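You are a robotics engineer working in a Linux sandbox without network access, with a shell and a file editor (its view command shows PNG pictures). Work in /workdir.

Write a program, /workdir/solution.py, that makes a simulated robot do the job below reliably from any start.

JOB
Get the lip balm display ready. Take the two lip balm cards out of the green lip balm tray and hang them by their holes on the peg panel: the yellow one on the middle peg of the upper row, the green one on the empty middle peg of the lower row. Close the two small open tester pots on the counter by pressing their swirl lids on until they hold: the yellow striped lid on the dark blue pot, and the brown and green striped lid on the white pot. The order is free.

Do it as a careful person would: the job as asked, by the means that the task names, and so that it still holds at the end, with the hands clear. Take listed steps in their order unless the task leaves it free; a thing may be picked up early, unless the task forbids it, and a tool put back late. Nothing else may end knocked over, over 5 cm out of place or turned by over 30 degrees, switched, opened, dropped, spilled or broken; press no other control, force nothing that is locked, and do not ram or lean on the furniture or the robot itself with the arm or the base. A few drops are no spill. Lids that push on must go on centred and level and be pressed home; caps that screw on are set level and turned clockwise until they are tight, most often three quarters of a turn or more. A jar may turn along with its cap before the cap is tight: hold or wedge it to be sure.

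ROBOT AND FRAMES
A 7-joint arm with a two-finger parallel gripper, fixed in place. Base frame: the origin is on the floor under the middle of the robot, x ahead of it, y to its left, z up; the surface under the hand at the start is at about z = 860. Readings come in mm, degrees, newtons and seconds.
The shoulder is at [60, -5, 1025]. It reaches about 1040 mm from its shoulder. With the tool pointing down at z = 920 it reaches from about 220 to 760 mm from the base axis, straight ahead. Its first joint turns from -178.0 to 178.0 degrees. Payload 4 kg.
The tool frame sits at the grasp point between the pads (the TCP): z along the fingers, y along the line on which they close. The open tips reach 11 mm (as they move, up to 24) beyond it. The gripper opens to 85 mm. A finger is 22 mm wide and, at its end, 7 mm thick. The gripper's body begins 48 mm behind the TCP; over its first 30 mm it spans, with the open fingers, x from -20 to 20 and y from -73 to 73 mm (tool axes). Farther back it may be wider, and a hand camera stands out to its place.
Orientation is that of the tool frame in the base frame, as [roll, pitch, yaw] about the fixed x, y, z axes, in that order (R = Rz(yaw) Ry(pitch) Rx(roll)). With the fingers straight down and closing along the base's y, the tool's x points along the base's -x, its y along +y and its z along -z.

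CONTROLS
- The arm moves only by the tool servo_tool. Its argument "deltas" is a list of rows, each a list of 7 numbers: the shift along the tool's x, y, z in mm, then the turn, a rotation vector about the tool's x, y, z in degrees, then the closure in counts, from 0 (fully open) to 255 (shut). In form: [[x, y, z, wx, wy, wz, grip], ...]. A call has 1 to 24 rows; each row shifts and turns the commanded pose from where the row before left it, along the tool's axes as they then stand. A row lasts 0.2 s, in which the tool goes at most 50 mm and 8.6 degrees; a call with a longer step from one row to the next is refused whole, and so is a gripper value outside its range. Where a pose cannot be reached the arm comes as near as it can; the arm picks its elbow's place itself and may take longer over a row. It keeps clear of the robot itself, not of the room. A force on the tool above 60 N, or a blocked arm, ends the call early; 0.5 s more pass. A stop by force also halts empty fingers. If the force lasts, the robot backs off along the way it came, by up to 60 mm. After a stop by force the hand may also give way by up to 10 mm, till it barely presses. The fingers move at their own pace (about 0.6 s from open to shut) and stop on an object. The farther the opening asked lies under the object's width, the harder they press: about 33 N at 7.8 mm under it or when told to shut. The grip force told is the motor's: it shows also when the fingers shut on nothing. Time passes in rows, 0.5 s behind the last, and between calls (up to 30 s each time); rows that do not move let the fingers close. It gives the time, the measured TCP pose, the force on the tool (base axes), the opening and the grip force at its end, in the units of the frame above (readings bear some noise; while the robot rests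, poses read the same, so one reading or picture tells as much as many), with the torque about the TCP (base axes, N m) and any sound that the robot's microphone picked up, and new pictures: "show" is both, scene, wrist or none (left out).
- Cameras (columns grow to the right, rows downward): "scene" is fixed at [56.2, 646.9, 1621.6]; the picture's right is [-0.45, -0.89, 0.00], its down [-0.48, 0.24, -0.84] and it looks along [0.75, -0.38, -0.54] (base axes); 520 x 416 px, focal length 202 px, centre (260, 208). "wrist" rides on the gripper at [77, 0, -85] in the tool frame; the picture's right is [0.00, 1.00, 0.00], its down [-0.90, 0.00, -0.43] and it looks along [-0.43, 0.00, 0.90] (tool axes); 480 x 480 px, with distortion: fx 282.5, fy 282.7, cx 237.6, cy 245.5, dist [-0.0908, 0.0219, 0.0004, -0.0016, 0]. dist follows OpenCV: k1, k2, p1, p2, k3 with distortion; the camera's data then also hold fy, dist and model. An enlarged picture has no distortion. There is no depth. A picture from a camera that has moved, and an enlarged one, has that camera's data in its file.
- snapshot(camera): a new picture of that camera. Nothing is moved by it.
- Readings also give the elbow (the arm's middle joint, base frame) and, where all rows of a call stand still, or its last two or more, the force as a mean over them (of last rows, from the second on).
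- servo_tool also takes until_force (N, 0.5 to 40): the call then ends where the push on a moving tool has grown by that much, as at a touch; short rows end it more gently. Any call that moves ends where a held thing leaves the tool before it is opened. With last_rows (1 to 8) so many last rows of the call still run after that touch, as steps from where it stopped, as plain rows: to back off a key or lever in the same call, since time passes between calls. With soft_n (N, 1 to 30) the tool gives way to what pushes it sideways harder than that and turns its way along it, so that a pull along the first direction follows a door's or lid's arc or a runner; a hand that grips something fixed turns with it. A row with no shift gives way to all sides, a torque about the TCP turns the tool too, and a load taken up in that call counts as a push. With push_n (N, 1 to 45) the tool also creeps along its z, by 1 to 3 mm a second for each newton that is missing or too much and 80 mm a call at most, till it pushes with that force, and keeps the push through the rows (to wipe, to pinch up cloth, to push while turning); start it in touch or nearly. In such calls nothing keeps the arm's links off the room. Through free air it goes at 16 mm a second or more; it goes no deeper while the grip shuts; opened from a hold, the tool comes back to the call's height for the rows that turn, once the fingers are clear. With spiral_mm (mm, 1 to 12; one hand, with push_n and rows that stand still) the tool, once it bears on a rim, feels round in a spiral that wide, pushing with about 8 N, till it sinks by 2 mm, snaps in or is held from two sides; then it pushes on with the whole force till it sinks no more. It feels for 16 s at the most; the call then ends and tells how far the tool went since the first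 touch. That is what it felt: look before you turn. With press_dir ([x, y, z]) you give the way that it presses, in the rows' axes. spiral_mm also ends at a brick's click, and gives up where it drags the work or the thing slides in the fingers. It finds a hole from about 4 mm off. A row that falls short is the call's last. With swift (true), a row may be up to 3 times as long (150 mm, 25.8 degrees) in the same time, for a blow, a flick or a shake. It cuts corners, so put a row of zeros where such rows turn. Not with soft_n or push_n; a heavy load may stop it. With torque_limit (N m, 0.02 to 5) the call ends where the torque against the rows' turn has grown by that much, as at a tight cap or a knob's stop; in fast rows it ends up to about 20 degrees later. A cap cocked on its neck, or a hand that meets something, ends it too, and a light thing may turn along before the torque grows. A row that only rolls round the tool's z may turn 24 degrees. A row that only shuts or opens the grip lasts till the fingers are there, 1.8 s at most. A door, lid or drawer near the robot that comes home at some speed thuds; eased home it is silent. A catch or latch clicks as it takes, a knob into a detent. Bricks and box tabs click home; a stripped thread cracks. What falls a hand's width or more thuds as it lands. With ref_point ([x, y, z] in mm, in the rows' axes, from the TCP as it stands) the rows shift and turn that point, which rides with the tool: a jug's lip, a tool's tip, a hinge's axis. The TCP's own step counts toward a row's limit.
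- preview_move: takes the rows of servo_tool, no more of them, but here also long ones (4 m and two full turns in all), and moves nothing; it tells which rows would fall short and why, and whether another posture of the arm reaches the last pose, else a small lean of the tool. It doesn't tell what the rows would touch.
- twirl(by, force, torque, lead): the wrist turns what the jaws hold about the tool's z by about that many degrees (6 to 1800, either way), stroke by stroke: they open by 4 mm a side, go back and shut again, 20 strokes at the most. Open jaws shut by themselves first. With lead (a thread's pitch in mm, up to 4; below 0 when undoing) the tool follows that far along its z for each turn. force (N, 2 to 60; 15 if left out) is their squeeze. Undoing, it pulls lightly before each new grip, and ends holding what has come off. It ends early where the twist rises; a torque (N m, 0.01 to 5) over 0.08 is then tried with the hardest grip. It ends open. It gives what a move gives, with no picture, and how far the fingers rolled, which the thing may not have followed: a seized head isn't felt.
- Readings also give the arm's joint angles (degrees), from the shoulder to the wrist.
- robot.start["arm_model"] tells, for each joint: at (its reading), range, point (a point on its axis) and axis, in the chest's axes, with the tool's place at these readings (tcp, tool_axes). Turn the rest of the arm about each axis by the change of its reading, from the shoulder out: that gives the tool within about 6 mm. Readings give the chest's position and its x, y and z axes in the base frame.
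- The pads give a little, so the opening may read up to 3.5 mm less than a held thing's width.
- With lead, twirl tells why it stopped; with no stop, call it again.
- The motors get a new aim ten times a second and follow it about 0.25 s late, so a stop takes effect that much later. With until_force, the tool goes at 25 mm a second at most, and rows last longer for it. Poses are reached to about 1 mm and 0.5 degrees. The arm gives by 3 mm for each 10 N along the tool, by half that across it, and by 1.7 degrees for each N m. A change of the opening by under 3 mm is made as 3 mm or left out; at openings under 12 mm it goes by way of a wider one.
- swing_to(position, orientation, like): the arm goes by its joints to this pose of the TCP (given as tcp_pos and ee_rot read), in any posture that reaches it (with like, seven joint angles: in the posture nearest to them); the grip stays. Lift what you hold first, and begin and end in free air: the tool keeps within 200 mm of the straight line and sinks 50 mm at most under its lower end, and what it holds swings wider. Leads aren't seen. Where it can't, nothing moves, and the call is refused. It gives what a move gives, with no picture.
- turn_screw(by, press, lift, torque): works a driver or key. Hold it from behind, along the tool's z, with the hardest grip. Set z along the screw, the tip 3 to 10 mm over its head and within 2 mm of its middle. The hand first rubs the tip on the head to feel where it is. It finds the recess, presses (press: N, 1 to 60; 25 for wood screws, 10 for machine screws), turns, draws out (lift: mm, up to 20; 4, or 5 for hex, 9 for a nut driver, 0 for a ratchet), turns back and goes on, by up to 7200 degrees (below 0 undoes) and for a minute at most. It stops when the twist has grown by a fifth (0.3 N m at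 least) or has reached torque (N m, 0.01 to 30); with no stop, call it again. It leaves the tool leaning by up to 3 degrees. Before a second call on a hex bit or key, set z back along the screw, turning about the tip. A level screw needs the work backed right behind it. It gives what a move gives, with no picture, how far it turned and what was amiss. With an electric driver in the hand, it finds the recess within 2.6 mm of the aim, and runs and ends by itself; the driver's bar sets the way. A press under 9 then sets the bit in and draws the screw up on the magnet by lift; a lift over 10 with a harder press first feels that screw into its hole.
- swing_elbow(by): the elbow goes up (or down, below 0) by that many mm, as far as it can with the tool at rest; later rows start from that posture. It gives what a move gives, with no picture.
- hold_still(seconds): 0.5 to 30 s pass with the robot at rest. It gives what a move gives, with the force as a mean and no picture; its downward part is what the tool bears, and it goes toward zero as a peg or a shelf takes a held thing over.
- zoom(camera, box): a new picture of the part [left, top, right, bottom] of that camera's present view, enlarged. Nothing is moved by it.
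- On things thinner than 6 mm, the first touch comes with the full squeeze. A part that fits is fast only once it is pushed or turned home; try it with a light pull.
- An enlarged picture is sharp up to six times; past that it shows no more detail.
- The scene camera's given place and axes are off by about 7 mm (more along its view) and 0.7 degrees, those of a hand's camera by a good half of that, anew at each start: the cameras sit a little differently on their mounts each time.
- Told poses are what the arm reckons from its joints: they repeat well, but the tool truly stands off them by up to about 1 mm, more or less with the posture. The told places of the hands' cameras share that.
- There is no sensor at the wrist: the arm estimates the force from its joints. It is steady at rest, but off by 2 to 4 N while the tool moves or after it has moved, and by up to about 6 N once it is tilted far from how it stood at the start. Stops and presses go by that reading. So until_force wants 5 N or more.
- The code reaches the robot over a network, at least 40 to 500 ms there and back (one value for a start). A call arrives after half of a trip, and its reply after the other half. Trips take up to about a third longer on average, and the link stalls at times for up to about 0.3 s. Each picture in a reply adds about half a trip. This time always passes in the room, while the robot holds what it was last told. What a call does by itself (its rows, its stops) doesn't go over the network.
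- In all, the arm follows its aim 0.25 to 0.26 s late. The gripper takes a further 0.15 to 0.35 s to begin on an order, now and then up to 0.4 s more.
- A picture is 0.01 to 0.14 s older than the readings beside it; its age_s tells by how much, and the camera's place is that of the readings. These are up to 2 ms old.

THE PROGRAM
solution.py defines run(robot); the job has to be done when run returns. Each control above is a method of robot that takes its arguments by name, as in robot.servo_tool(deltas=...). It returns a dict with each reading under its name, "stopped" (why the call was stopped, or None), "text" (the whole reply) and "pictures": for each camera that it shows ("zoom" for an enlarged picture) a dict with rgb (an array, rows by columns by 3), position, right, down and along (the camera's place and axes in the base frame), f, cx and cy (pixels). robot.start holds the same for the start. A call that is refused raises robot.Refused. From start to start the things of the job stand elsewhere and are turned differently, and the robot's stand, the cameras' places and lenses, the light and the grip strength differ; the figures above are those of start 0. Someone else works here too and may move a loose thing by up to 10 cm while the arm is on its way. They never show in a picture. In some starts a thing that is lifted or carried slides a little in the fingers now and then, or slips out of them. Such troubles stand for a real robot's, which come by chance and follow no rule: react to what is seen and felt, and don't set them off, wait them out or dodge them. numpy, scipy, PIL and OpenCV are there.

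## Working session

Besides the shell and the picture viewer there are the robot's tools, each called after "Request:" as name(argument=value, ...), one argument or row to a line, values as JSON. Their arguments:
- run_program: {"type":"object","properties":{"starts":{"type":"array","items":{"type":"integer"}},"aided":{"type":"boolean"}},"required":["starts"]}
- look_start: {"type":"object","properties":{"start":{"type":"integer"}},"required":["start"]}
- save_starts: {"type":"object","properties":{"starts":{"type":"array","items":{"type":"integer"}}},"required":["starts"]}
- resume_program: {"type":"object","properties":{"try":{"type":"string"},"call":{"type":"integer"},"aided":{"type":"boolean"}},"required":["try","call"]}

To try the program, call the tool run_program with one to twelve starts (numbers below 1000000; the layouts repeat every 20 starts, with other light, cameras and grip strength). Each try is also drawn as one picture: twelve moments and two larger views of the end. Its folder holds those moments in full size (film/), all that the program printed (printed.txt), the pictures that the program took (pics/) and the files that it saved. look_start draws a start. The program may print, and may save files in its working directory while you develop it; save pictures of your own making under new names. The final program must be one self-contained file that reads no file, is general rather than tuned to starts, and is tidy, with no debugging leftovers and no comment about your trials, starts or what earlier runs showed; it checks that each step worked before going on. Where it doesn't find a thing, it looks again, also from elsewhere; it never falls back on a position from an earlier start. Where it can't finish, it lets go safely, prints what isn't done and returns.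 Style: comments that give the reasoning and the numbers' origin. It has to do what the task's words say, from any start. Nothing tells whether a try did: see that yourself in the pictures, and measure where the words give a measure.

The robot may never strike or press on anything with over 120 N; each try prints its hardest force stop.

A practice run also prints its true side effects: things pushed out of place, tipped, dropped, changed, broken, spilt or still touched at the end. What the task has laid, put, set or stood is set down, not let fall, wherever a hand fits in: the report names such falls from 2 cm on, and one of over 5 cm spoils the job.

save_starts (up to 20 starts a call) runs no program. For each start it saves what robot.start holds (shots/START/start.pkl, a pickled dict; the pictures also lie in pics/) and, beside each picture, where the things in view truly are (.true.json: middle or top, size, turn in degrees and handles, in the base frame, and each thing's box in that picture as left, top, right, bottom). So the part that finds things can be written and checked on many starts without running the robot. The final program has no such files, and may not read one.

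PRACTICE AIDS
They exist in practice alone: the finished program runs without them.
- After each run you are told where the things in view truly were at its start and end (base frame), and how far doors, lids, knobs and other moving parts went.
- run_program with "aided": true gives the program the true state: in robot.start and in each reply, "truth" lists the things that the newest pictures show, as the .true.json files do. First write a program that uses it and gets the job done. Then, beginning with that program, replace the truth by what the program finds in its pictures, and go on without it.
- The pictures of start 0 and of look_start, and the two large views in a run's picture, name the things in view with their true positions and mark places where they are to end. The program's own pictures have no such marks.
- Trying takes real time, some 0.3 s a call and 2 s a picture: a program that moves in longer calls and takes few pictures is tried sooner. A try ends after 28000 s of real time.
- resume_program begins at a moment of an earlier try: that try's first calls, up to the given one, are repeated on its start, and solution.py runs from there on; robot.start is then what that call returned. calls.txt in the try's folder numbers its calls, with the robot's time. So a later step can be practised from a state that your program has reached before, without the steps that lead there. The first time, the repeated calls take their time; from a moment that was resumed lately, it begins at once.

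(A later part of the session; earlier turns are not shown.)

```bash
cd /workdir && cat src/f_station.py src/i_run.py
```

```text
# ---------------------------------------------------------------- the work place

def block(x, y, z, spacing=20):
    """Points that fill a box, given by its three ranges."""
    return grid(*(np.linspace(low, high, 1 + int(np.ceil((high - low) / spacing))) for low, high in (x, y, z)))


def rim(depth, width, front, back):
    """The upper edge of an open box, with the heights of its front and back walls."""
    x, y = depth / 2, width / 2
    return mirrored(line([-x, 3, front], [-x, y, front], 6), line([-x, y, front], [x, y, back], 6),
                    line([x, 3, back], [x, y, back], 6))


# Measured from pictures, in the panel's frame brought down to the counter: the price checker,
# its display, the shelves at the counter's left end, the back wall, the pegs, the cards on them.
FURNITURE = np.concatenate([
    block((-372, -60), (-447, -228), (30, 50)), block((-125, -50), (-450, -230), (180, 320)),
    block((-330, 136), (395, 395), (0, 700)), block((136, 136), (-350, 395), (0, 680)),
    grid(np.arange(0, 136, 15), [-220, 0, 220], [320, 500]),
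    block((45, 125), (175, 265), (200, 515)), block((45, 125), (-265, -175), (200, 515)),
    block((5, 125), (-45, 45), (380, 515))])
RIMS = {"tray": rim(150, 320, 25, 60), "bin": rim(200, 170, 85, 85)}


class Station:
    """What is known of the counter and the things on it, and the looking that tells it."""

    def __init__(self, arm):
        self.arm = arm
        pictures = []
        arm.let_go(0)
        for angle in (-35, 10, 55):
            arm.swing(around_base(angle, 385, 1220, 22))
            pictures.append(arm.snapshot())
        arm.mount_error, arm.white = find_mount_error(pictures, arm.mount), find_white(pictures)
        self.views, self.surveys = [arm.view(picture) for picture in pictures], 0
        self.panel, overview = self.find_panel()
        self.counter = self.panel.shifted((COUNTER - TIP_HEIGHT) * UP)
        self.boxes = self.find_boxes(self.views + [overview])
        self.places = {kind: place for kind in (YELLOW_LID, GREEN_LID, BLUE_POT, WHITE_POT)
                       for place in self.spots(kind, self.views)[:1]}

    def find_panel(self):
        """Look over the top of the panel; the yellow card and the yellow bin stand before it."""
        yellow = [bearing(place) for view in self.views
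                  for score, place in YELLOW_CARD.front.patches(view, COUNTER, 40) if score > 0.75]
        ahead = np.mean(yellow) - 15 if yellow else 0.0
        for aside in (0, -25, 25, -50):
            self.arm.swing(around_base(ahead + aside, 500, 1600, 76))
            panel, score = find_panel(self.arm.look())
            if score > 0.6:
                self.arm.travel(panel * Pose(np.array([-240.0, 0, 220]), hand_axes(0, 72)))
                view = self.arm.look()
                panel, score = find_panel(view)
                if score > 0.85:
                    return panel, view
        raise Failed("the peg panel was not found")

    def find_boxes(self, views):
        """The poses of the tray and of the returns bin behind it, from their rims."""
        boxes, front = {}, -550.0
        for name, sideways in (("tray", (-30, 220)), ("bin", (-170, 50))):
            half = RIMS[name][:, 0, 0].max()
            offsets = block((front + half, 136 - half), sideways, (0, 0), 6) @ self.counter.R.T
            pose = slide_outline(views, RIMS[name][::3], self.counter, offsets, 0.4, 4.0)
            boxes[name], support = fit_outline(views, RIMS[name], pose, [5, 5, 0, 0, 0, 3], (8, 4), 0.1)
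            print(" walls", boxes[name].p, heading(boxes[name].R[:, 0]), support)
            front = min(self.counter.inverse().at(pose.p)[0] + half, -70.0)
        return boxes

    # -- room

    def within(self, place):
        """Whether a place is on the counter, left of the price checker or in front of it."""
        x, y, _ = self.counter.inverse().at(place)
        return -635 < x < 136 and y < 365 and y > (-500 if x < -380 else -225)

    def walls(self):
        return np.concatenate([pose.at(RIMS[name][:, 0] * [1, 1, share])
                               for name, pose in self.boxes.items() for share in (1, 0.7, 0.4)])

    def obstacles(self, but=()):
        rounds = [place + arc([0, 0, height], 16, spacing=45)[:, 0] for kind, place in self.places.items()
                  if kind not in but for height in ((13, 37) if kind.is_lid else (13,))]
        return np.concatenate([self.counter.at(FURNITURE), self.walls(), *rounds])

    def clearance(self, pose, opening, but=()):
        """How much room the hand has at a pose: under 0 where it collides or cannot get."""
        if joints_for(pose) is None:
            return -np.inf
        low, high = hand_boxes(opening)
        points = pose.inverse().at(self.obstacles(but))
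        points = points[np.abs(points[:, :2]).max(1) < 150, None]
        lowest = np.minimum(low * pose.R[2], high * pose.R[2]).sum(1) + pose.p[2] - COUNTER
        return np.maximum(low - points, points - high).max(-1).min(initial=lowest[1:].min())

    def free_places(self, near, radius, but=()):
        """Places with that much bare counter around them, the nearest first."""
        places = self.counter.at(block((radius - 615, -100), (-400, 350 - radius), (0, 0), 40))
        obstacles = self.obstacles(but)
        obstacles = obstacles[obstacles[:, 2] < COUNTER + 100, :2]
        free = [place for place in places if np.linalg.norm(obstacles - place[:2], axis=1).min() > radius]
        return sorted(free, key=lambda place: length(place - near))

    # -- looking

    def look_at(self, place, offset=(0, 0, 260)):
        """A picture of a place from an offset (outwards, left, up), or from as near as is safe."""
        camera = upright(np.r_[place[:2], COUNTER], bearing(place)).at(offset)
        inwards = self.counter.at([-400, 40, offset[2]]) - camera
        for share in np.arange(0, 1, 0.08):
            eye = upright(camera + share * inwards, bearing(camera + share * inwards))
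            ahead, left, up = eye.inverse().at(place)
            roll, slant = np.degrees(np.arctan2([left, ahead], [-up, np.hypot(left, up)]))
            # The camera looks 25 degrees farther down than the fingers point.
            for pitch in slant + np.array([28, 13, 0, 40]):
                axes = eye.R @ turn("x", roll) @ hand_axes(0, pitch)
                pose = Pose(eye.p - axes @ self.arm.mount.p, axes)
                # A fallen card may stand on end, 125 mm high.
                pose = pose.shifted(max(0.0, COUNTER + 140 - pose.p[2]) * UP)
                if not strain(pose) and self.clearance(pose, 85) > 20:
                    self.arm.unwind()
                    self.arm.travel(pose)
                    return self.arm.look()
        raise Failed("there was no room to look for it")

    def survey(self):
        """New pictures of the whole work place, each time from elsewhere."""
        self.surveys += 1
        offset = (0, (0, 80, -80)[self.surveys % 3], 340)
        self.arm.let_go(0)
        self.views = [self.look_at(self.counter.at([x, y, 0]), offset)
                      for x, y in ((-100, -60), (-100, 180), (-480, 170), (-480, -170))]
        for name, pose in self.boxes.items():
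            pose, support = fit_outline(self.views, RIMS[name], pose, [10, 10, 0, 0, 0, 3], (14, 8, 4), 0.1)
            print(" walls", pose.p, heading(pose.R[:, 0]), support)
            if support > 0.45:
                self.boxes[name] = pose
        return self.views

    def spots(self, kind, views):
        """Places that look like a lid or pot of that kind, the likeliest first."""
        found = [spot for view in views for spot in spot_round_things(view)[kind] if self.within(spot[1])]
        return [place for _, place in sorted(found, key=lambda spot: -spot[0])]


# ---------------------------------------------------------------- the job

def attempt(station, step, things, tries=6):
    """Do one step, starting it afresh after each mishap. Returns why it failed, or None."""
    arm, mishap = station.arm, None
    for _ in range(tries):
        try:
            if isinstance(mishap, Slipped) and isinstance(things[0], Card):
                station.survey()
            return step(*things)
        except (Failed, arm.robot.Refused) as failure:
            mishap = failure
            print(f"{things[0].name}: {mishap}")
            arm.withdraw()
            if isinstance(mishap, Hopeless):
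                break
    return mishap


def run(robot):
    arm = Arm(robot)
    try:
        station = Station(arm)
    except Failed as failure:
        print(f"Nothing is done: {failure}.")
        return
    hanger, closer = CardHanger(station), PotCloser(station)
    # The upper card goes first, so that nothing is carried over the lower one.
    steps = [("hang the yellow card", hanger.hang, (YELLOW_CARD,)),
             ("hang the green card", hanger.hang, (GREEN_CARD,)),
             ("close the dark blue pot", closer.close, (YELLOW_LID, BLUE_POT)),
             ("close the white pot", closer.close, (GREEN_LID, WHITE_POT))]
    for name, step, things in steps:
        failure = attempt(station, step, things)
        print(f"Not done: {name} ({failure})." if failure else f"Done: {name}.")
    with suppress(Failed):
        arm.travel(around_base(0, 400, 1200, 22))
```

```bash
cd /workdir && cat src/g_hang.py
```

```text
# ---------------------------------------------------------------- hanging the cards

Grasp = namedtuple("Grasp", "pose width")


def blister_grasp(spin=0, lean=0, roll=0):
    """A pose of the hand, in a card's frame, for taking it by its blister, and its width there.

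    The blister is a drop, 33 mm tall and 68 mm long. Its round part, 47 mm wide, lies 24 mm
    below the card's middle. Closed on it, the finger tips are about 21.5 mm beyond the TCP.
    Their lowest corner stays 2 mm over the card.
    """
    middle, width = (-16, 68) if abs(spin) == 90 else (-24, 47)
    rise = 2 + np.abs(np.sin(np.radians([lean, roll]))) @ [11, width / 2 + 10]
    axes = hand_axes(spin, lean) @ turn("x", roll)
    return Grasp(Pose(np.array([middle, 0, rise]), axes).backed(finger_tips(width)), width)


class CardHanger:
    """Takes a card by its blister and threads it on its peg."""

    GRASP = blister_grasp()
    # The fingers come down this much wider than the blister.
    PLAY = 14

    def __init__(self, station):
        self.station, self.arm = station, station.arm
        self.pegs, self.homes = {}, {}

    def hang(self, card):
        if card not in self.pegs:
            self.pegs[card] = self.find_peg(card)
        peg, pose = self.pegs[card], self.find(card, self.station.views)
        self.homes.setdefault(card, pose)
        grasp = self.choose_grasp(pose)
        if grasp is not self.GRASP:
            # It lies awkwardly, so it is first laid where the usual grasp has room.
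            pose = self.lay_down(card, self.pick(card, pose, grasp), grasp)
            pose = self.find(card, [self.station.look_at(pose.p)])
        held = self.pick(card, pose, self.GRASP)
        try:
            self.arm.travel(self.on_tip(peg, held, -50), COUNTER)
            # A card that slips at the peg may be on it already.
            with suppress(Slipped):
                self.thread(card, peg, held)
        except Failed:
            if self.arm.holding:
                del self.pegs[card]
                self.arm.move(self.arm.aim.backed(50), pace=15)
                self.lay_down(card, held, self.GRASP)
            raise
        if not self.hangs(card, peg):
            raise Slipped("it does not hang on its peg")

    # -- finding

    def find_peg(self, card):
        """The panel's frame at the tip of the card's peg.

        The tip is seen from where the slot will be, so that the errors of arm and camera
        are the same for both and cancel.
        """
        for sides in ((-35, 0, 35), (45, 15, -25)):
            guess, views = self.station.panel.shifted(-card.drop * UP), []
            for side in sides:
                pose = guess * TIP * upright([0, side, 10]) * upright(-SLOT) * self.GRASP.pose
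                self.arm.move(pose) if views else self.arm.travel(pose)
                views.append(self.arm.zoom(guess.p, 60))
            tip, support = find_tip(views, guess)
            print(" peg", tip, support)
            if support > 0.5:
                return Pose(tip, guess.R)
            self.arm.move(self.arm.aim.backed(120))
            self.station.panel = self.station.find_panel()[0]
        raise Failed("its peg was not found")

    def measure(self, card, pose, spread):
        """The pose of a card before the fingers, near a guess, or None if it is not there."""
        views = [self.arm.look()]
        fits = [fit_card(views, pose, CARD_EDGES)]
        if fits[0][1] < 0.95:
            # A squeezed card looks a few percent narrower.
            guesses = pose, card.front.match(views, pose, spread)[0]
            fits += [fit_card(views, guess, CARD_EDGES * [1, narrowed, 1])
                     for guess in guesses for narrowed in (1, 0.98, 0.95)]
        fitted, support = max(fits, key=lambda fit: fit[1])
        print(" card", fitted.p, fitted.R[:, 0], fitted.R[:, 2], [round(f[1], 2) for f in fits])
        return fitted if support > 0.6 else None

    def spots(self, card, views):
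        """Poses that the card may have on the counter, with their quality, the best first."""
        patches = [patch for view in views for patch in card.front.patches(view, COUNTER + 25, 40)]
        places = [place for _, place in sorted(patches, key=lambda patch: -patch[0]) if self.station.within(place)]
        found = []
        for place in apart(places, 60)[:5]:
            pose, quality = search_card(card.front, views, place)
            if quality > 0.45 and COUNTER - 15 < pose.p[2] < COUNTER + 120:
                print(" spot", pose.p, pose.R[:, 0], pose.R[:, 2], round(quality, 2))
                found.append((pose, quality))
                if quality > 0.75:
                    break
        return sorted(found, key=lambda fit: -fit[1])

    def find(self, card, views):
        """Look closely at the likeliest places, and survey anew if it is at none of them."""
        for again in range(3):
            for rough, _ in self.spots(card, self.station.survey() if again else views)[:2]:
                facing = turn("z", -bearing(rough.p)) @ (rough.R[:, 2] + UP)
                seen = []
                # A second picture, from nearer the base, settles what the first leaves in doubt.
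                for offset, needed in (([0, 0, 0], 0.85), ([-90, 50, -20], 0.62)):
                    seen.append(self.station.look_at(rough.p, 260 * facing / length(facing) + offset))
                    for pose, quality in self.spots(card, seen)[:1]:
                        if quality > needed:
                            return pose
        raise Hopeless("it was not found")

    # -- handling

    def room(self, pose, grasp):
        """The hand's clearance at a card and lifted from it."""
        return min(self.station.clearance((pose * grasp.pose).shifted(up * UP), grasp.width + self.PLAY)
                   for up in (0, 50, 110))

    def choose_grasp(self, pose):
        """The usual grasp if it has room, else the one with most room and least slant."""
        print(" room", self.room(pose, self.GRASP))
        if self.room(pose, self.GRASP) > 2:
            return self.GRASP
        options = []
        spins = (0, 25, -25, 45, -45, 90, -90, 135, -135, 155, -155, 180)
        for angles in product(spins, (0, 20, -20, 45, -45), (0, 15, -15)):
            room = self.room(pose, blister_grasp(*angles))
            # The drop's pointed end gives the worst hold.
            effort = 6 * abs(np.sin(np.radians(angles[0]))) + np.abs(angles) @ [0.01, 0.04, 0.2]
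            options.append((min(room, 12) - effort, room, angles))
        _, room, angles = max(options)
        print(" grasp", angles, room)
        if room < -4:
            raise Hopeless("it lies where the hand has no room")
        return blister_grasp(*angles) if any(angles) else self.GRASP

    def pick(self, card, pose, grasp):
        """Take the card and lift it clear; returns its pose in the tool's frame."""
        arm, walls = self.arm, self.station.walls()
        arm.let_go(closure_for(grasp.width + self.PLAY))
        arm.travel((pose * grasp.pose).backed(55))
        for distance in (4, 0):
            # Someone may move the card meanwhile; the usual grasp keeps it in view on the way down.
            if grasp is self.GRASP:
                pose = self.measure(card, pose, [2, 2, 2, 2, 2, 2])
            if not pose or not arm.move((pose * grasp.pose).backed(distance), pace=15, touch=8) and distance:
                raise Failed("it was not where it had been seen")
        arm.grip(closure_for(grasp.width - (4 if grasp is self.GRASP else 0)))
        self.tighten()
        held = arm.pose.inverse() * pose
        # Up over the nearest walls, then out from under the pegs.
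        top = walls[np.linalg.norm(walls - pose.p, axis=1) < 130, 2].max(initial=COUNTER + 40)
        lifted = arm.aim.shifted((top + 20 - pose.at(WHOLE_CARD[:, 0])[:, 2].min()) * UP)
        under = max(0.0, self.station.panel.inverse().at(pose.p)[0] + 130)
        arm.move(lifted, lifted.shifted(-under * self.station.panel.R[:, 0]))
        self.tighten()
        return held

    def tighten(self):
        """Shut in the least steps, of 3 mm or about 7 N, until the hold is good enough.

        From about 14 N on the blister dents, and at a dent of 4 mm it cracks.
        """
        arm = self.arm
        while arm.reply["gripper_force"] < 5.5 and arm.closure < 160:
            arm.grip(arm.closure + 9)
        arm.holding = True
        arm.check_hold()

    def lay_down(self, card, held, grasp):
        """Lay a held card where it came from, or on a free part of the counter; returns where."""
        arm, home = self.arm, self.homes[card]
        spots = [upright(place + UP, bearing(place) + aside)
                 for place in self.station.free_places(home.p, 85)[:8] for aside in (0, 60, -60, 120, -120)]
        for spot in [home] + spots:
            if min(self.room(spot, grasp), self.room(spot, self.GRASP)) > 2:
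                arm.travel((spot * held.inverse()).shifted(20 * UP), COUNTER + 160)
                arm.move(arm.aim.shifted(-26 * UP), pace=4, touch=5)
                arm.let_go(closure_for(grasp.width + self.PLAY))
                arm.move(arm.aim.backed(50))
                return spot
        raise Failed("there was no room to lay it down")

    @staticmethod
    def slot_at(peg, held, ahead, down, pitch=90 - BEND):
        """The hand's pose that has the slot so far beyond and below the peg's tip."""
        return peg * Pose(np.array([ahead, 0, -down]), turn("y", -pitch)) * upright(-SLOT) * held.inverse()

    def on_tip(self, peg, held, depth):
        return self.slot_at(peg, held, depth * np.cos(np.radians(BEND)), depth * np.sin(np.radians(BEND)))

    def thread(self, card, peg, held):
        arm = self.arm

        def slot_seen():
            """The slot's place in the tip's frame. The card may have slid in the fingers."""
            nonlocal held
            self.tighten()
            pose = self.measure(card, arm.pose * held, [3, 3, 2, 4, 4, 4])
            if not pose:
                raise Failed("it was not seen in the fingers")
            held = arm.pose.inverse() * pose
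            print(" slot", (peg * TIP).inverse().at(pose.at(SLOT)), held.p)
            return (peg * TIP).inverse().at(pose.at(SLOT))

        for _ in range(4):
            arm.move(self.on_tip(peg, held, -14), pace=20)
            slot_seen()
            # What the arm lacks of its aim now, it will still lack 2 cm farther on.
            lag = arm.aim.p - arm.pose.p
            arm.move(*(self.on_tip(peg, held, depth).shifted(lag) for depth in (-7, 7)), pace=7)
            # A tip that misses the slot holds the card back. The slot leaves the rod
            # 2 mm above and below, and 11 mm to each side.
            above, aside, before = slot_seen()
            if before < -3.5 and abs(above) < 3 and abs(aside) < 11:
                # Down the bent end, then 3 cm along the level rod, 7.4 mm under the tip.
                arm.move(self.on_tip(peg, held, 13).shifted(lag),
                         self.slot_at(peg, held, 40, 7.4, 65).shifted(lag), pace=7)
                return
        raise Failed("its hole did not go over the peg")

    def hangs(self, card, peg):
        """Let go, draw back and see whether the rod runs through the card's slot."""
        self.arm.let_go(closure_for(self.GRASP.width + self.PLAY))
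        viewpoint = self.slot_at(peg, self.GRASP.pose.inverse(), 40, 7.4, 65).backed(70)
        self.arm.move(self.arm.aim.backed(50), viewpoint, pace=25)
        hanging = peg * Pose(np.array([40, 0, -9.5]), turn("y", -90)) * upright(-SLOT)
        for _ in range(3):
            pose = self.measure(card, hanging, [3, 5, 15, 6, 12, 5])
            if pose:
                ahead, aside, up = peg.inverse().at(pose.at(SLOT))
                print(" hangs", ahead, aside, up)
                if 5 < ahead < 90 and abs(aside) < 14 and abs(up + 9.5) < 12:
                    return True
            self.arm.move(self.arm.aim.shifted(peg.R @ [-15, 0, 10]))
        return False
```

```bash
cd /workdir && cat src/h_close.py; cat x10.py xb.py dev_tail.py build.sh
```

```text
# ---------------------------------------------------------------- closing the pots

class PotCloser:
    """Takes a lid by its rim, sets it on its pot and presses it home from above."""

    # The closure for an opening of 52 mm; lids and pots are 32 mm wide.
    OPEN = 100
    # Heights of the lid's rim over the counter: carried, on the pot's neck, and home.
    CARRIED, ON_NECK, HOME = 18.0, 13.0, 9.4

    def __init__(self, station):
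        self.station, self.arm, self.places = station, station.arm, station.places

    def close(self, lid, pot):
        arm, places = self.arm, self.places
        self.locate(lid)
        try:
            # After a slip the lid may be on its pot already, hiding it.
            if pot in places and length(places[lid] - places[pot]) < 20:
                grasp, snapped = self.choose_grasps([lid], (lid, pot))[0].shifted(self.HOME * UP), False
                arm.let_go(self.OPEN)
                arm.travel(grasp.shifted(35 * UP))
            else:
                grasp = self.put_on(lid, pot)
                snapped = self.press(grasp)
            if not self.holds(lid, grasp, snapped):
                self.put_aside(lid, pot, self.station.free_places(places[pot], 60, (lid,))[0])
                raise Failed("the lid did not hold")
            self.set_down(lid, grasp.shifted(-2 * UP))
        except Slipped:
            places[lid] = self.under_tips(arm.pose)
            raise

    # -- finding

    def locate(self, kind):
        """Look closely at the likeliest places, and survey anew if it is at none of them."""
        station = self.station
        for again in range(3):
            if again:
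                station.survey()
            last_seen = [self.places.pop(kind)] if kind in self.places else []
            for centre in apart(last_seen + station.spots(kind, station.views), 40)[:3]:
                for place in station.spots(kind, [station.look_at(centre, (40, 0, 240))])[:2]:
                    view = self.arm.zoom(place, 70)
                    place, support = fit_round(view, LID_EDGES if kind.is_lid else POT_EDGES, place, 12)
                    print(" round", kind.name, place, round(support, 2), getattr(identify_round(view, place), "name", None))
                    if support > 0.6 and identify_round(view, place) is kind:
                        self.places[kind] = place
                        return
        raise Hopeless(f"the {kind.name} was not found")

    # -- handling

    @staticmethod
    def rim_grasp(place, yaw, lean):
        """Closed on a lid the finger tips are 23.5 mm beyond the TCP; they end 2.7 mm over its rim."""
        return Pose(place + 2.7 * UP, hand_axes(yaw, -lean)).backed(23.5)

    @staticmethod
    def under_tips(pose):
        return np.r_[pose.at([0, 0, 23.5])[:2], COUNTER]

    def choose_grasps(self, kinds, but=()):
        """Poses of the hand at lids or pots, turned to where the fingers have room.

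        Near the base the hand has to lean back. It leans alike at all, so the lid stays level.
        """
        for lean in (0, 6, 12, 18):
            grasps = []
            for kind in kinds:
                place, options = self.places[kind], []
                for aside in range(-120, 121, 15):
                    pose = self.rim_grasp(place, bearing(place) + aside, lean)
                    room = min(self.station.clearance(pose.shifted(up * UP), 52, (kind, *but)) for up in (0, 100))
                    options += [(min(room, 15) - abs(aside) / 60, pose)] if room > -3 else []
                grasps += [max(options, key=lambda option: option[0])[1]] if options else []
            if len(grasps) == len(kinds):
                return grasps
        raise Failed("the hand has no room at the lid or the pot")

    def put_on(self, lid, pot):
        """Leave the lid over the pot's neck; returns the pose for holding it there."""
        self.locate(pot)
        at_lid, at_pot = self.choose_grasps([lid, pot])
        held = self.pick(lid, at_lid)
        self.carry(at_pot.shifted(self.CARRIED * UP), (lid, pot))
        try:
            self.enter(pot, held)
        except Failed:
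            if self.arm.holding:
                self.put_aside(lid, pot, self.places[lid])
            raise
        self.places[lid] = self.places[pot]
        self.arm.let_go(self.OPEN)
        return self.arm.pose.shifted((self.HOME - self.rim_height(held)) * UP)

    def pick(self, lid, grasp):
        """Take the lid; returns its pose in the tool's frame."""
        arm, place = self.arm, self.places[lid]
        arm.let_go(self.OPEN)
        arm.travel(grasp.shifted(45 * UP))
        # Someone may move the lid meanwhile, so it is looked at before each step.
        for step in ("down", "shut"):
            seen, support = fit_round(arm.zoom(place + 10 * UP, 50), LID_EDGES, place, 4)
            print(" lid", seen, round(support, 2))
            if support < 0.55 or step == "down" and not arm.move(grasp.shifted(seen - place), pace=10, touch=8):
                raise Failed("the lid was not where it had been seen")
        arm.take()
        seen, support = fit_round(arm.zoom(seen + 10 * UP, 50), LID_EDGES, seen, 5)
        print(" gripped", seen, round(support, 2))
        held = arm.pose.inverse() * upright(seen, heading(arm.pose.R[:, 0]))
        arm.move(arm.aim.shifted(self.CARRIED * UP), pace=10)
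        return held

    def carry(self, goal, but):
        """Go no higher than the things on the way call for."""
        ends = [self.arm.aim, goal]
        way = arc_between(*ends, spacing=15)
        # The lid stands out 5 mm from the fingers.
        needed = min(9.0, *(self.station.clearance(pose, 32, but) - 0.5 for pose in ends))
        for rise in (0, 15, 30, 60, 110):
            if all(self.station.clearance(pose.shifted(rise * UP), 32, but) > needed for pose in way):
                break
        print(" carry", rise)
        self.arm.travel(goal, goal.p[2] + rise)

    def rim_height(self, held):
        return self.arm.pose.at(held.p)[2] - COUNTER

    def enter(self, pot, held):
        """Set the lid over the pot's neck, which takes it only within 0.7 mm of the middle.

        Camera and arm are together about that far off, so light taps feel for the place.
        The height of a tap tells whether the lid went in; a miss rules out its spot.
        """
        arm = self.arm
        errors = grid(span(2.4, 0.2), span(2.4, 0.2), [0])
        odds = np.exp(-0.5 * (errors ** 2).sum(1) / 0.7 ** 2)
        for _ in range(20):
            expected = arm.pose.at(held.p)
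            view = arm.zoom(expected, 50)
            rim, rim_support = fit_round(view, LID_EDGES, expected, 3)
            place, support = fit_round(view, POT_WALL, self.places[pot], 2)
            if support < 0.7:
                place, support = fit_round(view, POT_WALL, self.places[pot], 8)
            print(" enter", rim - expected, round(rim_support, 2), place, round(support, 2))
            if support < 0.55:
                raise Failed("the pot was not where it had been seen")
            if rim_support < 0.4 or length(rim - expected) > 1.3:
                raise Failed("the lid slid in the fingers")
            self.places[pot] = place
            centred = arm.pose.p + place + (self.ON_NECK + 2.5) * UP - rim
            goal = centred + errors[np.argmax(odds)]
            # The joints stick by up to 0.6 mm, so it is the measured pose that is steered.
            for _ in range(3):
                over = arm.aim.shifted(goal - arm.pose.p)
                arm.move(over.shifted(3 * UP), over, pace=6)
                if length((goal - arm.pose.p)[:2]) < 0.5:
                    break
            tried = (arm.pose.p - centred) * [1, 1, 0]
            arm.move(arm.aim.shifted((self.HOME - 4 - self.rim_height(held)) * UP), pace=1.5, touch=5)
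            print(" tap", round(self.rim_height(held), 1), errors[np.argmax(odds)], tried)
            if self.rim_height(held) < self.ON_NECK - 1.2:
                return
            odds *= 1 - 0.85 * np.exp(-(np.linalg.norm(errors - tried, axis=1) / 0.7) ** 4)
        raise Failed("the lid did not go over the pot's neck")

    def press(self, grasp):
        """Press on the lid's tip, 27 mm over its rim, with the shut fingers; True if it snaps.

        Pushed by its flanks, it would slide in the grip. Each step adds about 7 N; lids take
        45 N at most, and one that gives way by more than its seat allows has tipped.
        """
        arm, snapped = self.arm, False
        arm.move(grasp.shifted(34 * UP), pace=15)
        arm.grip(255)
        arm.move(grasp.shifted(18 * UP), pace=3, touch=5)
        touched = arm.pose.p[2]
        for _ in range(10):
            snapped = "snap" in arm.heard
            if snapped or arm.reply["ft_force"][2] > 46 or arm.pose.p[2] < touched - 5:
                break
            arm.move(arm.aim.shifted(-3.5 * UP), pace=2)
        arm.move(grasp.shifted(34 * UP), pace=15)
        arm.grip(self.OPEN)
        return snapped

    def holds(self, lid, grasp, snapped):
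        """A light pull: a lid that holds takes its pot along."""
        arm = self.arm
        if not arm.move(grasp, pace=10, touch=8):
            raise Failed("something was in the fingers' way")
        arm.take()
        before, place = arm.pose, self.under_tips(arm.pose)
        arm.move(arm.aim.shifted(12 * UP), pace=6)
        view = arm.zoom(place + 15 * UP, 50)
        left, lifted = (fit_round(view, POT_WALL, at, 2.5)[1] for at in (place, place + arm.pose.p - before.p))
        print(" holds", left, lifted, snapped)
        # Under its lid the white pot may be hard to make out; left behind, it is plain to see.
        return lifted > left or snapped and left < 0.7

    def put_aside(self, lid, pot, place):
        """Take a held lid off the pot and set it down."""
        arm = self.arm
        arm.move(arm.aim.shifted(6 * UP))
        self.places[lid] = place
        goal = self.choose_grasps([lid])[0]
        self.carry(goal.shifted((self.CARRIED + 6) * UP), (lid,))
        self.set_down(lid, goal.shifted(-2 * UP))

    def set_down(self, lid, lowest):
        arm = self.arm
        arm.move(lowest, pace=4, touch=5)
        self.places[lid] = self.under_tips(arm.pose)
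        arm.let_go(self.OPEN)
        arm.move(arm.aim.shifted(60 * UP), pace=20)
def straddle(pose,side,spin,lean,roll,height,opening=85):
    """pose of the hand with the pressing finger's tip at that height"""
    level=upright(pose.p,heading(pose.R[:,0]))
    point=pose.at([-24,34*side,0]); s=np.sign(level.R[:,1]@(point-pose.at([-24,0,0])))
    axes=level.R@turn('x',roll*s)@turn('y',lean)@hand_axes(spin)
    k=np.sign(axes[:,1]@level.R[:,1])*s
    return Pose(np.r_[point[:2],COUNTER+height+11*abs(axes[2,0])]-axes@[0,k*42.5,finger_tips(opening)],axes),k
def _run(robot):
    arm,station,h=boot(robot); nm='mint lip balm'
    pose=back(station,np.array([782.,230,890]))
    def snap():
        r=robot.snapshot(camera='wrist'); print('T',lies(nm),arm.pose.p,arm.reply['ft_force'],arm.reply['grip_width'],arm.reply['gripper_force'],arm.heard)
    opts=[]
    for a in product((1,-1),(0,180),range(-40,41,10),(0,-10,-20)):
        g,k=straddle(pose,*a,7); room=min(station.clearance(g.shifted(u*UP),85) for u in (0,50,100))
        opts.append((min(room,10)-.1*abs(a[2])-.2*abs(a[3]),room,a))
    _,room,a=max(opts); print('opt',a,room); g,k=straddle(pose,*a,7)
    arm.travel(g.shifted(55*UP))
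    arm.move(g,pace=4,touch=6); g=arm.aim; up=0; w=59
    for i in range(16):
        arm.closure=closure_for(w)
        with suppress(Failed): arm.move(g.backed(finger_tips(w)-11).shifted(up*UP),pace=6)
        if arm.reply['stopped']: print('stopped')
        snap()
        if arm.reply['gripper_force']<7: w-=3
        elif up<30: up+=10; w-=3
        else: break
    with suppress(Failed): arm.move(arm.aim.shifted(60*UP))
    snap()
def boot(robot,card=None):
    robot.start=robot.servo_tool(deltas=[[0]*7],show='wrist'); arm=Arm(robot)
    if arm.aim.p[2]<1100: arm.move(arm.aim.shifted((1100-arm.aim.p[2])*UP))
    arm.travel(around_base(bearing(arm.aim.p),385,1220,22))
    station=Station(arm); return arm,station,CardHanger(station)
def back(station,place):
    v=station.look_at(place,(20,0,280)); r=[search_card(CARD_BACK,[v],p) for p in [place]+[p for s,p in CARD_BACK.patches(v,COUNTER+30,40) if length(p-place)<80][:2]]
    pose,q=max(r,key=lambda x:x[1]); loc=station.counter.inverse()*pose
    print('BACK',loc.p,'x',loc.R[:,0].round(2)*100,'n',loc.R[:,2].round(2)*100,'tilt',round(angle_between(pose.R[:,2],UP)),round(q,2)); return pose
def lies(name):
    t=SPY.T[name]; return t['centre'],t['yaw'],t['tilt']


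# ======== development harness (not part of the final program)
import sys, pickle, traceback, time
np.set_printoptions(precision=1, suppress=True, linewidth=200)
class Spy:
    def __init__(s, robot):
        s.r = robot; s.start = robot.start; s.Refused = robot.Refused; s.n = 0; s.arm = robot.start; s.T = {}; s.see(robot.start); s.hook = None
    def see(s, r):
        for t in r.get('truth', []):
            c = t.get('centre', t.get('top'))
            if t['name'].endswith('lip balm') and c[2] > 1000: continue
            s.T[t['name']] = t
    def __getattr__(s, name):
        def call(**k):
            if s.hook: k = s.hook(name, k) or k
            r = getattr(s.r, name)(**k); s.n += 1; s.see(r)
            who = [f.name for f in traceback.extract_stack()[:-1] if f.name not in ('move', 'look', 'zoom', 'snapshot', 'grip', 'let_go', 'travel', 'swing', '<listcomp>', '<genexpr>')][-1]
            if 'tcp_pos' in r:
                s.arm = r
                print(f"  {s.n} {who} {name[:5]} t{r['time_s']} p{r['tcp_pos']} r{r['ee_rot']} F{r['ft_force']} w{r['grip_width']} g{r['gripper_force']} q{np.round(r['joint angles']).astype(int).tolist()}", (r['stopped'] or '')[:70], 'HEARD ' + r['heard'] if r.get('heard') else '', 'SHORT' if 'short' in r['text'] else '')
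            if r.get('pictures'):
                d = dict(r); d['arm'] = {k: s.arm[k] for k in ('tcp_pos', 'ee_rot', 'grip_width', 'joint angles')}
                pickle.dump(d, open('%03d_%s.pkl' % (s.n, who), 'wb')); print(f'  {s.n} {who} {name}')
            return r
        return call
_run = run
def run(robot):
    global SPY
    out = open('log.txt', 'w', buffering=1); sys.stdout = out; SPY = Spy(robot)
    if 'inject' in globals(): inject(SPY)
    try: _run(SPY)
    except Exception: traceback.print_exc(file=out)
    finally: sys.stdout = sys.__stdout__; out.close()
    print(''.join([l for l in open('log.txt') if not l.startswith(' ')][-4:])[-200:], 'calls', SPY.n, 't', SPY.arm['time_s'])
#!/bin/bash
# dev build; optional extra file(s)
cd /workdir; cat src/[a-i]_*.py dev_tail.py "$@" > solution.py; python -m pyflakes solution.py 2>/dev/null | grep -v "multiple imports\|redefinition\|inject\|imported but" ; python -c "import ast;ast.parse(open('solution.py').read())"
```

```bash
cd /workdir && cat > src/0_doc.py <<'EOF'
"""Hang two lip balm cards on their pegs and press the lids on two tester pots.

All is found with the hand's camera, by fitting the things' known outlines to its pictures.
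Each step looks at what it did, and starts afresh when a thing has moved or slipped.
Lengths are in mm, angles in degrees, forces in newtons.
"""

EOF
cat > final.sh <<'EOF'
#!/bin/bash
cd /workdir; cat src/0_doc.py src/[a-i]_*.py | grep -v '^\s*print(" ' > solution.py; python -m pyflakes solution.py 2>/dev/null; python -c "import ast;ast.parse(open('solution.py').read())"; wc -l solution.py
EOF
chmod +x final.sh; ./final.sh; cat show.py lg.sh x7.py x9.py
```

```text
1428 solution.py
import sys
exec(open('t_common.py').read())
# usage: show.py cols size run:regex[:slice] ...
ims=[]
for a in sys.argv[3:]:
    run,pat,*sl=a.split(':',2)
    fs=pick(run,pat)
    if sl: fs=[fs[i] for i in eval(sl[0])] if sl[0][0]=='[' else eval('fs[%s]'%sl[0]); fs=[fs] if isinstance(fs,str) else fs
    for f in fs:
        im=load(f)[1]['rgb'][...,::-1].copy(); cv2.putText(im,run[9:]+' '+os.path.basename(f)[:-4],(4,470),0,.7,(0,0,255),2); ims.append(im)
mont(ims,'v/a.png',int(sys.argv[1]),(int(sys.argv[2]),)*2)
#!/bin/bash
# lg.sh run [from] [to] : compact log
sed -n "${2:-1},${3:-\$}p" /workdir/runs/$1/log.txt | sed -E 's/ q\[[^]]*\]//; s/ servo//; s/\.[0-9]([],])/\1/g' | grep -v "snapshot$\|zoom$" | cut -c1-${W:-130}
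# drop loop for cards
DROPS=4
def _run(robot):
    arm=Arm(robot); station=Station(arm); hanger=CardHanger(station)
    rng=np.random.default_rng(int(abs(robot.start['pictures']['wrist']['rgb'].sum()))%100000); left=[0]; name=['']
    move=Arm.move; plan_=[None]
    def hook(n,k):
        st=[f.name for f in traceback.extract_stack()]
        if n=='servo_tool' and left[0]>0 and arm.holding and 'travel' in st and st[st.index('travel')-1]=='hang':
            rows=k['deltas']; i=len(rows) if rng.random()<.45 else int(rng.integers(1,len(rows))); left[0]-=1
            rows=rows[:i]+[[*r[:6],80] for r in rows[i:i+2]]
            rows=rows[:22]+[[0,0,0,0,0,0,80]]*(2 if i>=len(rows) else 0)
            print('DROP at row',i,'of',len(k['deltas'])); plan_[0]=True
            return dict(k,deltas=rows)
    robot.hook=hook
    sv=Station.survey
    def survey(self):
        SPY.T.pop(name[0],None); r=sv(self); t=SPY.T.get(name[0])
        print('LIES',t and (self.counter.inverse().at(t['centre']).round(),'yaw',round(t['yaw']+90-heading(self.counter.R[:,0])),'tilt',t['tilt']), 'bin',self.counter.inverse().at(self.boxes['bin'].p)[:2].round()); return r
    Station.survey=survey
    for card,nm in ((YELLOW_CARD,'lemon lip balm'),(GREEN_CARD,'mint lip balm')):
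        left[0]=DROPS; name[0]=nm
        for _ in range(DROPS+1):
            n=left[0]; f=attempt(station,hanger.hang,(card,),tries=3)
            if not f or n==left[0]: break
            station.survey()
        print('RESULT',card.name,f,'drops',DROPS-left[0])
# cards only, prints how a slipped card lies
def _run(robot):
    arm=Arm(robot); station=Station(arm); hanger=CardHanger(station); name=['']
    sv=Station.survey
    def survey(self):
        SPY.T.pop(name[0],None); r=sv(self); t=SPY.T.get(name[0])
        print('LIES',t and (self.counter.inverse().at(t['centre']).round(),'yaw',round(t['yaw']+90-heading(self.counter.R[:,0])),'tilt',t['tilt']), 'bin',self.counter.inverse().at(self.boxes['bin'].p)[:2].round()); return r
    Station.survey=survey
    for card,nm in ((YELLOW_CARD,'lemon lip balm'),(GREEN_CARD,'mint lip balm')):
        name[0]=nm; print('RESULT',card.name,attempt(station,hanger.hang,(card,)))
```

Request:
run_program(
  starts=[201,202,204,205],
)

```text
start 201: the program ran to its end; ended at 419 s after 236 calls; force stops 0; side effects: none; picture: runs/040_start201/film.png
truly, at the start (base frame, mm): lemon lip balm middle [435.0, 337.0, 880.0], turned -89.0 degrees; upper middle peg top [868.0, 160.0, 1360.0], turned -90.0 degrees; mint lip balm middle [435.0, 235.0, 880.0], turned -89.0 degrees; lower middle peg top [845.0, 160.0, 1180.0], turned -90.0 degrees; lemon lip balm tester middle [301.0, 195.0, 866.0], turned -24.0 degrees; mint lip balm tester middle [259.0, 38.0, 866.0], turned -40.0 degrees; price checker switch middle [456.0, -112.0, 899.0], turned to 12.0 degrees (shut -12.0, open 12.0); mint swirl lid middle [310.0, 0.0, 873.0], turned -90.0 degrees; void key middle [456.0, -190.0, 898.0], slid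 to -0.0 (shut 0.0, open 3.0); clear key middle [456.0, -250.0, 898.0], slid to -0.0 (shut 0.0, open 3.0); lip balm tray middle [435.0, 230.0, 890.0], turned -90.0 degrees; returns bin middle [665.0, 60.0, 902.0], turned -90.0 degrees
truly, at the end (base frame, mm): lemon lip balm middle [831.0, 159.0, 1307.0], turned -91.0 degrees; upper middle peg top [868.0, 160.0, 1360.0], turned -90.0 degrees; mint lip balm middle [835.0, 160.0, 1127.0], turned -91.0 degrees; lower middle peg top [845.0, 160.0, 1180.0], turned -90.0 degrees; mint lip balm tester middle [260.0, 39.0, 866.0], turned -41.0 degrees; price checker switch middle [456.0, -112.0, 899.0], turned to 12.0 degrees (shut -12.0, open 12.0); void key middle [456.0, -190.0, 898.0], slid to -0.0 (shut 0.0, open 3.0); mint swirl lid middle [260.0, 39.0, 883.0], turned -94.0 degrees; returns bin middle [665.0, 60.0, 902.0], turned -90.0 degrees; clear key middle [456.0, -250.0, 898.0], slid to -0.0 (shut 0.0, open 3.0); lip balm tray middle [435.0, 230.0, 890.0], turned -90.0 degrees; lemon swirl lid middle [301.0, 196.0, 883.0], turned -66.0 degrees; mint lip balm middle [864.0, -60.0, 1307.0], turned -90.0 degrees
truly, parts that move: price checker switch turns from -12 (shut) to 12 (open) degrees: 12 at the start, 12 to 12 on the way, 12 at the end; void key slides from 0 (shut) to 3 (open) mm: -0 at the start, -0 to -0 on the way, -0 at the end; clear key slides from 0 (shut) to 3 (open) mm: -0 at the start, -0 to -0 on the way, -0 at the end; label printer lid turns from 0 (shut) to 110 (open) degrees: -0 at the start, -0 to -0 on the way, -0 at the end; print key slides from 0 (shut) to 3 (open) mm: -0 at the start, -0 to -0 on the way, -0 at the end; top stock chest drawer slides from 0 (shut) to 615 (open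) mm: 0 at the start, 0 to 0 on the way, 0 at the end; second stock chest drawer slides from 0 (shut) to 615 (open) mm: 0 at the start, 0 to 0 on the way, 0 at the end; third stock chest drawer slides from 0 (shut) to 615 (open) mm: 0 at the start, 0 to 0 on the way, 0 at the end
yellow card: it slipped out of the fingers
yellow card: it slipped out of the fingers
Done: hang the yellow card.
Done: hang the green card.
yellow lid: the lid slid in the fingers
Done: close the dark blue pot.
Done: close the white pot.

start 202: the program ran to its end; ended at 195 s after 133 calls; force stops 0; side effects: none; picture: runs/040_start202/film.png
truly, at the start (base frame, mm): lemon lip balm middle [635.0, -158.0, 880.0], turned -134.0 degrees; upper middle peg top [727.0, -501.0, 1360.0], turned -135.0 degrees; mint lip balm middle [563.0, -231.0, 880.0], turned -134.0 degrees; lower middle peg top [711.0, -484.0, 1180.0], turned -135.0 degrees; lemon lip balm tester middle [343.0, -37.0, 866.0], turned -135.0 degrees; mint lip balm tester middle [404.0, -175.0, 866.0], turned 22.0 degrees; lemon swirl lid middle [488.0, 49.0, 873.0], turned -135.0 degrees; mint swirl lid middle [219.0, -219.0, 873.0], turned -135.0 degrees; lip balm tray middle [559.0, -234.0, 890.0], turned -135.0 degrees
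truly, at the end (base frame, mm): lemon lip balm middle [699.0, -473.0, 1307.0], turned -135.0 degrees; upper middle peg top [727.0, -501.0, 1360.0], turned -135.0 degrees; mint lip balm middle [701.0, -475.0, 1127.0], turned -135.0 degrees; lower middle peg top [711.0, -484.0, 1180.0], turned -135.0 degrees; lemon lip balm tester middle [344.0, -38.0, 866.0], turned -136.0 degrees; mint lip balm tester middle [405.0, -175.0, 866.0], turned 23.0 degrees; lemon swirl lid middle [344.0, -38.0, 883.0], turned -150.0 degrees; mint swirl lid middle [405.0, -175.0, 883.0], turned -106.0 degrees; lip balm tray middle [559.0, -234.0, 890.0], turned -135.0 degrees
truly, parts that move: price checker switch turns from -12 (shut) to 12 (open) degrees: 12 at the start, 12 to 12 on the way, 12 at the end; void key slides from 0 (shut) to 3 (open) mm: -0 at the start, -0 to -0 on the way, -0 at the end
Done: hang the yellow card.
Done: hang the green card.
Done: close the dark blue pot.
Done: close the white pot.

start 204: the program ran to its end; ended at 207 s after 132 calls; force stops 0; side effects: none; picture: runs/040_start204/film.png
truly, at the start (base frame, mm): lemon lip balm middle [563.0, 287.0, 880.0], turned -89.0 degrees; upper middle peg top [868.0, 110.0, 1360.0], turned -90.0 degrees; mint lip balm middle [563.0, 185.0, 880.0], turned -89.0 degrees; lower middle peg top [845.0, 110.0, 1180.0], turned -90.0 degrees; lemon lip balm tester middle [401.0, 203.0, 866.0], turned 87.0 degrees; mint lip balm tester middle [350.0, 135.0, 866.0], turned 81.0 degrees; price checker switch middle [456.0, -162.0, 899.0], turned to 12.0 degrees (shut -12.0, open 12.0); void key middle [456.0, -240.0, 898.0], slid to -0.0 (shut 0.0, open 3.0); clear key middle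 [456.0, -300.0, 898.0], slid to -0.0 (shut 0.0, open 3.0); mint swirl lid middle [310.0, -50.0, 873.0], turned -90.0 degrees; lip balm tray middle [563.0, 180.0, 890.0], turned -90.0 degrees; returns bin middle [793.0, 10.0, 902.0], turned -90.0 degrees; mint lip balm middle [864.0, -110.0, 1307.0], turned -90.0 degrees
truly, at the end (base frame, mm): lemon lip balm middle [834.0, 110.0, 1307.0], turned -91.0 degrees; upper middle peg top [868.0, 110.0, 1360.0], turned -90.0 degrees; mint lip balm middle [838.0, 110.0, 1127.0], turned -91.0 degrees; lower middle peg top [845.0, 110.0, 1180.0], turned -90.0 degrees; lemon lip balm tester middle [402.0, 203.0, 866.0], turned 87.0 degrees; mint lip balm tester middle [350.0, 134.0, 866.0], turned 83.0 degrees; price checker switch middle [456.0, -162.0, 899.0], turned to 12.0 degrees (shut -12.0, open 12.0); mint swirl lid middle [350.0, 134.0, 883.0], turned -50.0 degrees; lemon swirl lid middle [402.0, 203.0, 883.0], turned -111.0 degrees; void key middle [456.0, -240.0, 898.0], slid to -0.0 (shut 0.0, open 3.0); lip balm tray middle [563.0, 180.0, 890.0], turned -90.0 degrees; clear key middle [456.0, -300.0, 898.0], slid to -0.0 (shut 0.0, open 3.0); mint lip balm middle [864.0, -110.0, 1307.0], turned -90.0 degrees
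truly, parts that move: price checker switch turns from -12 (shut) to 12 (open) degrees: 12 at the start, 12 to 12 on the way, 12 at the end; void key slides from 0 (shut) to 3 (open) mm: -0 at the start, -0 to -0 on the way, -0 at the end; clear key slides from 0 (shut) to 3 (open) mm: -0 at the start, -0 to -0 on the way, -0 at the end
Done: hang the yellow card.
Done: hang the green card.
Done: close the dark blue pot.
Done: close the white pot.

start 205: the program ran to its end; ended at 210 s after 131 calls; force stops 0; side effects: none; picture: runs/040_start205/film.png
truly, at the start (base frame, mm): lemon lip balm middle [543.0, 387.0, 880.0], turned -89.0 degrees; upper middle peg top [868.0, 210.0, 1360.0], turned -90.0 degrees; mint lip balm middle [543.0, 285.0, 880.0], turned -89.0 degrees; lower middle peg top [845.0, 210.0, 1180.0], turned -90.0 degrees; lemon lip balm tester middle [326.0, 279.0, 866.0], turned 46.0 degrees; mint lip balm tester middle [191.0, 231.0, 866.0], turned -145.0 degrees; price checker switch middle [456.0, -62.0, 899.0], turned to 12.0 degrees (shut -12.0, open 12.0); void key middle [456.0, -140.0, 898.0], slid to -0.0 (shut 0.0, open 3.0); mint swirl lid middle [310.0, 50.0, 873.0], turned -90.0 degrees; clear key middle [456.0, -200.0, 898.0], slid to -0.0 (shut 0.0, open 3.0); lip balm tray middle [543.0, 280.0, 890.0], turned -90.0 degrees
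truly, at the end (base frame, mm): lemon lip balm middle [832.0, 210.0, 1307.0], turned -89.0 degrees; upper middle peg top [868.0, 210.0, 1360.0], turned -90.0 degrees; mint lip balm middle [837.0, 210.0, 1127.0], turned -89.0 degrees; lower middle peg top [845.0, 210.0, 1180.0], turned -90.0 degrees; lemon lip balm tester middle [327.0, 279.0, 866.0], turned 46.0 degrees; mint lip balm tester middle [192.0, 233.0, 866.0], turned -145.0 degrees; price checker switch middle [456.0, -62.0, 899.0], turned to 12.0 degrees (shut -12.0, open 12.0); void key middle [456.0, -140.0, 898.0], slid to -0.0 (shut 0.0, open 3.0); clear key middle [456.0, -200.0, 898.0], slid to -0.0 (shut 0.0, open 3.0); mint lip balm middle [864.0, -10.0, 1307.0], turned -90.0 degrees; lip balm tray middle [543.0, 280.0, 890.0], turned -90.0 degrees; lemon swirl lid middle [327.0, 279.0, 883.0], turned -103.0 degrees
truly, parts that move: price checker switch turns from -12 (shut) to 12 (open) degrees: 12 at the start, 12 to 12 on the way, 12 at the end; void key slides from 0 (shut) to 3 (open) mm: -0 at the start, -0 to -0 on the way, -0 at the end; clear key slides from 0 (shut) to 3 (open) mm: -0 at the start, -0 to -0 on the way, -0 at the end; label printer lid turns from 0 (shut) to 110 (open) degrees: -0 at the start, -0 to -0 on the way, -0 at the end; print key slides from 0 (shut) to 3 (open) mm: -0 at the start, -0 to -0 on the way, -0 at the end
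Done: hang the yellow card.
Done: hang the green card.
Done: close the dark blue pot.
Done: close the white pot.
```

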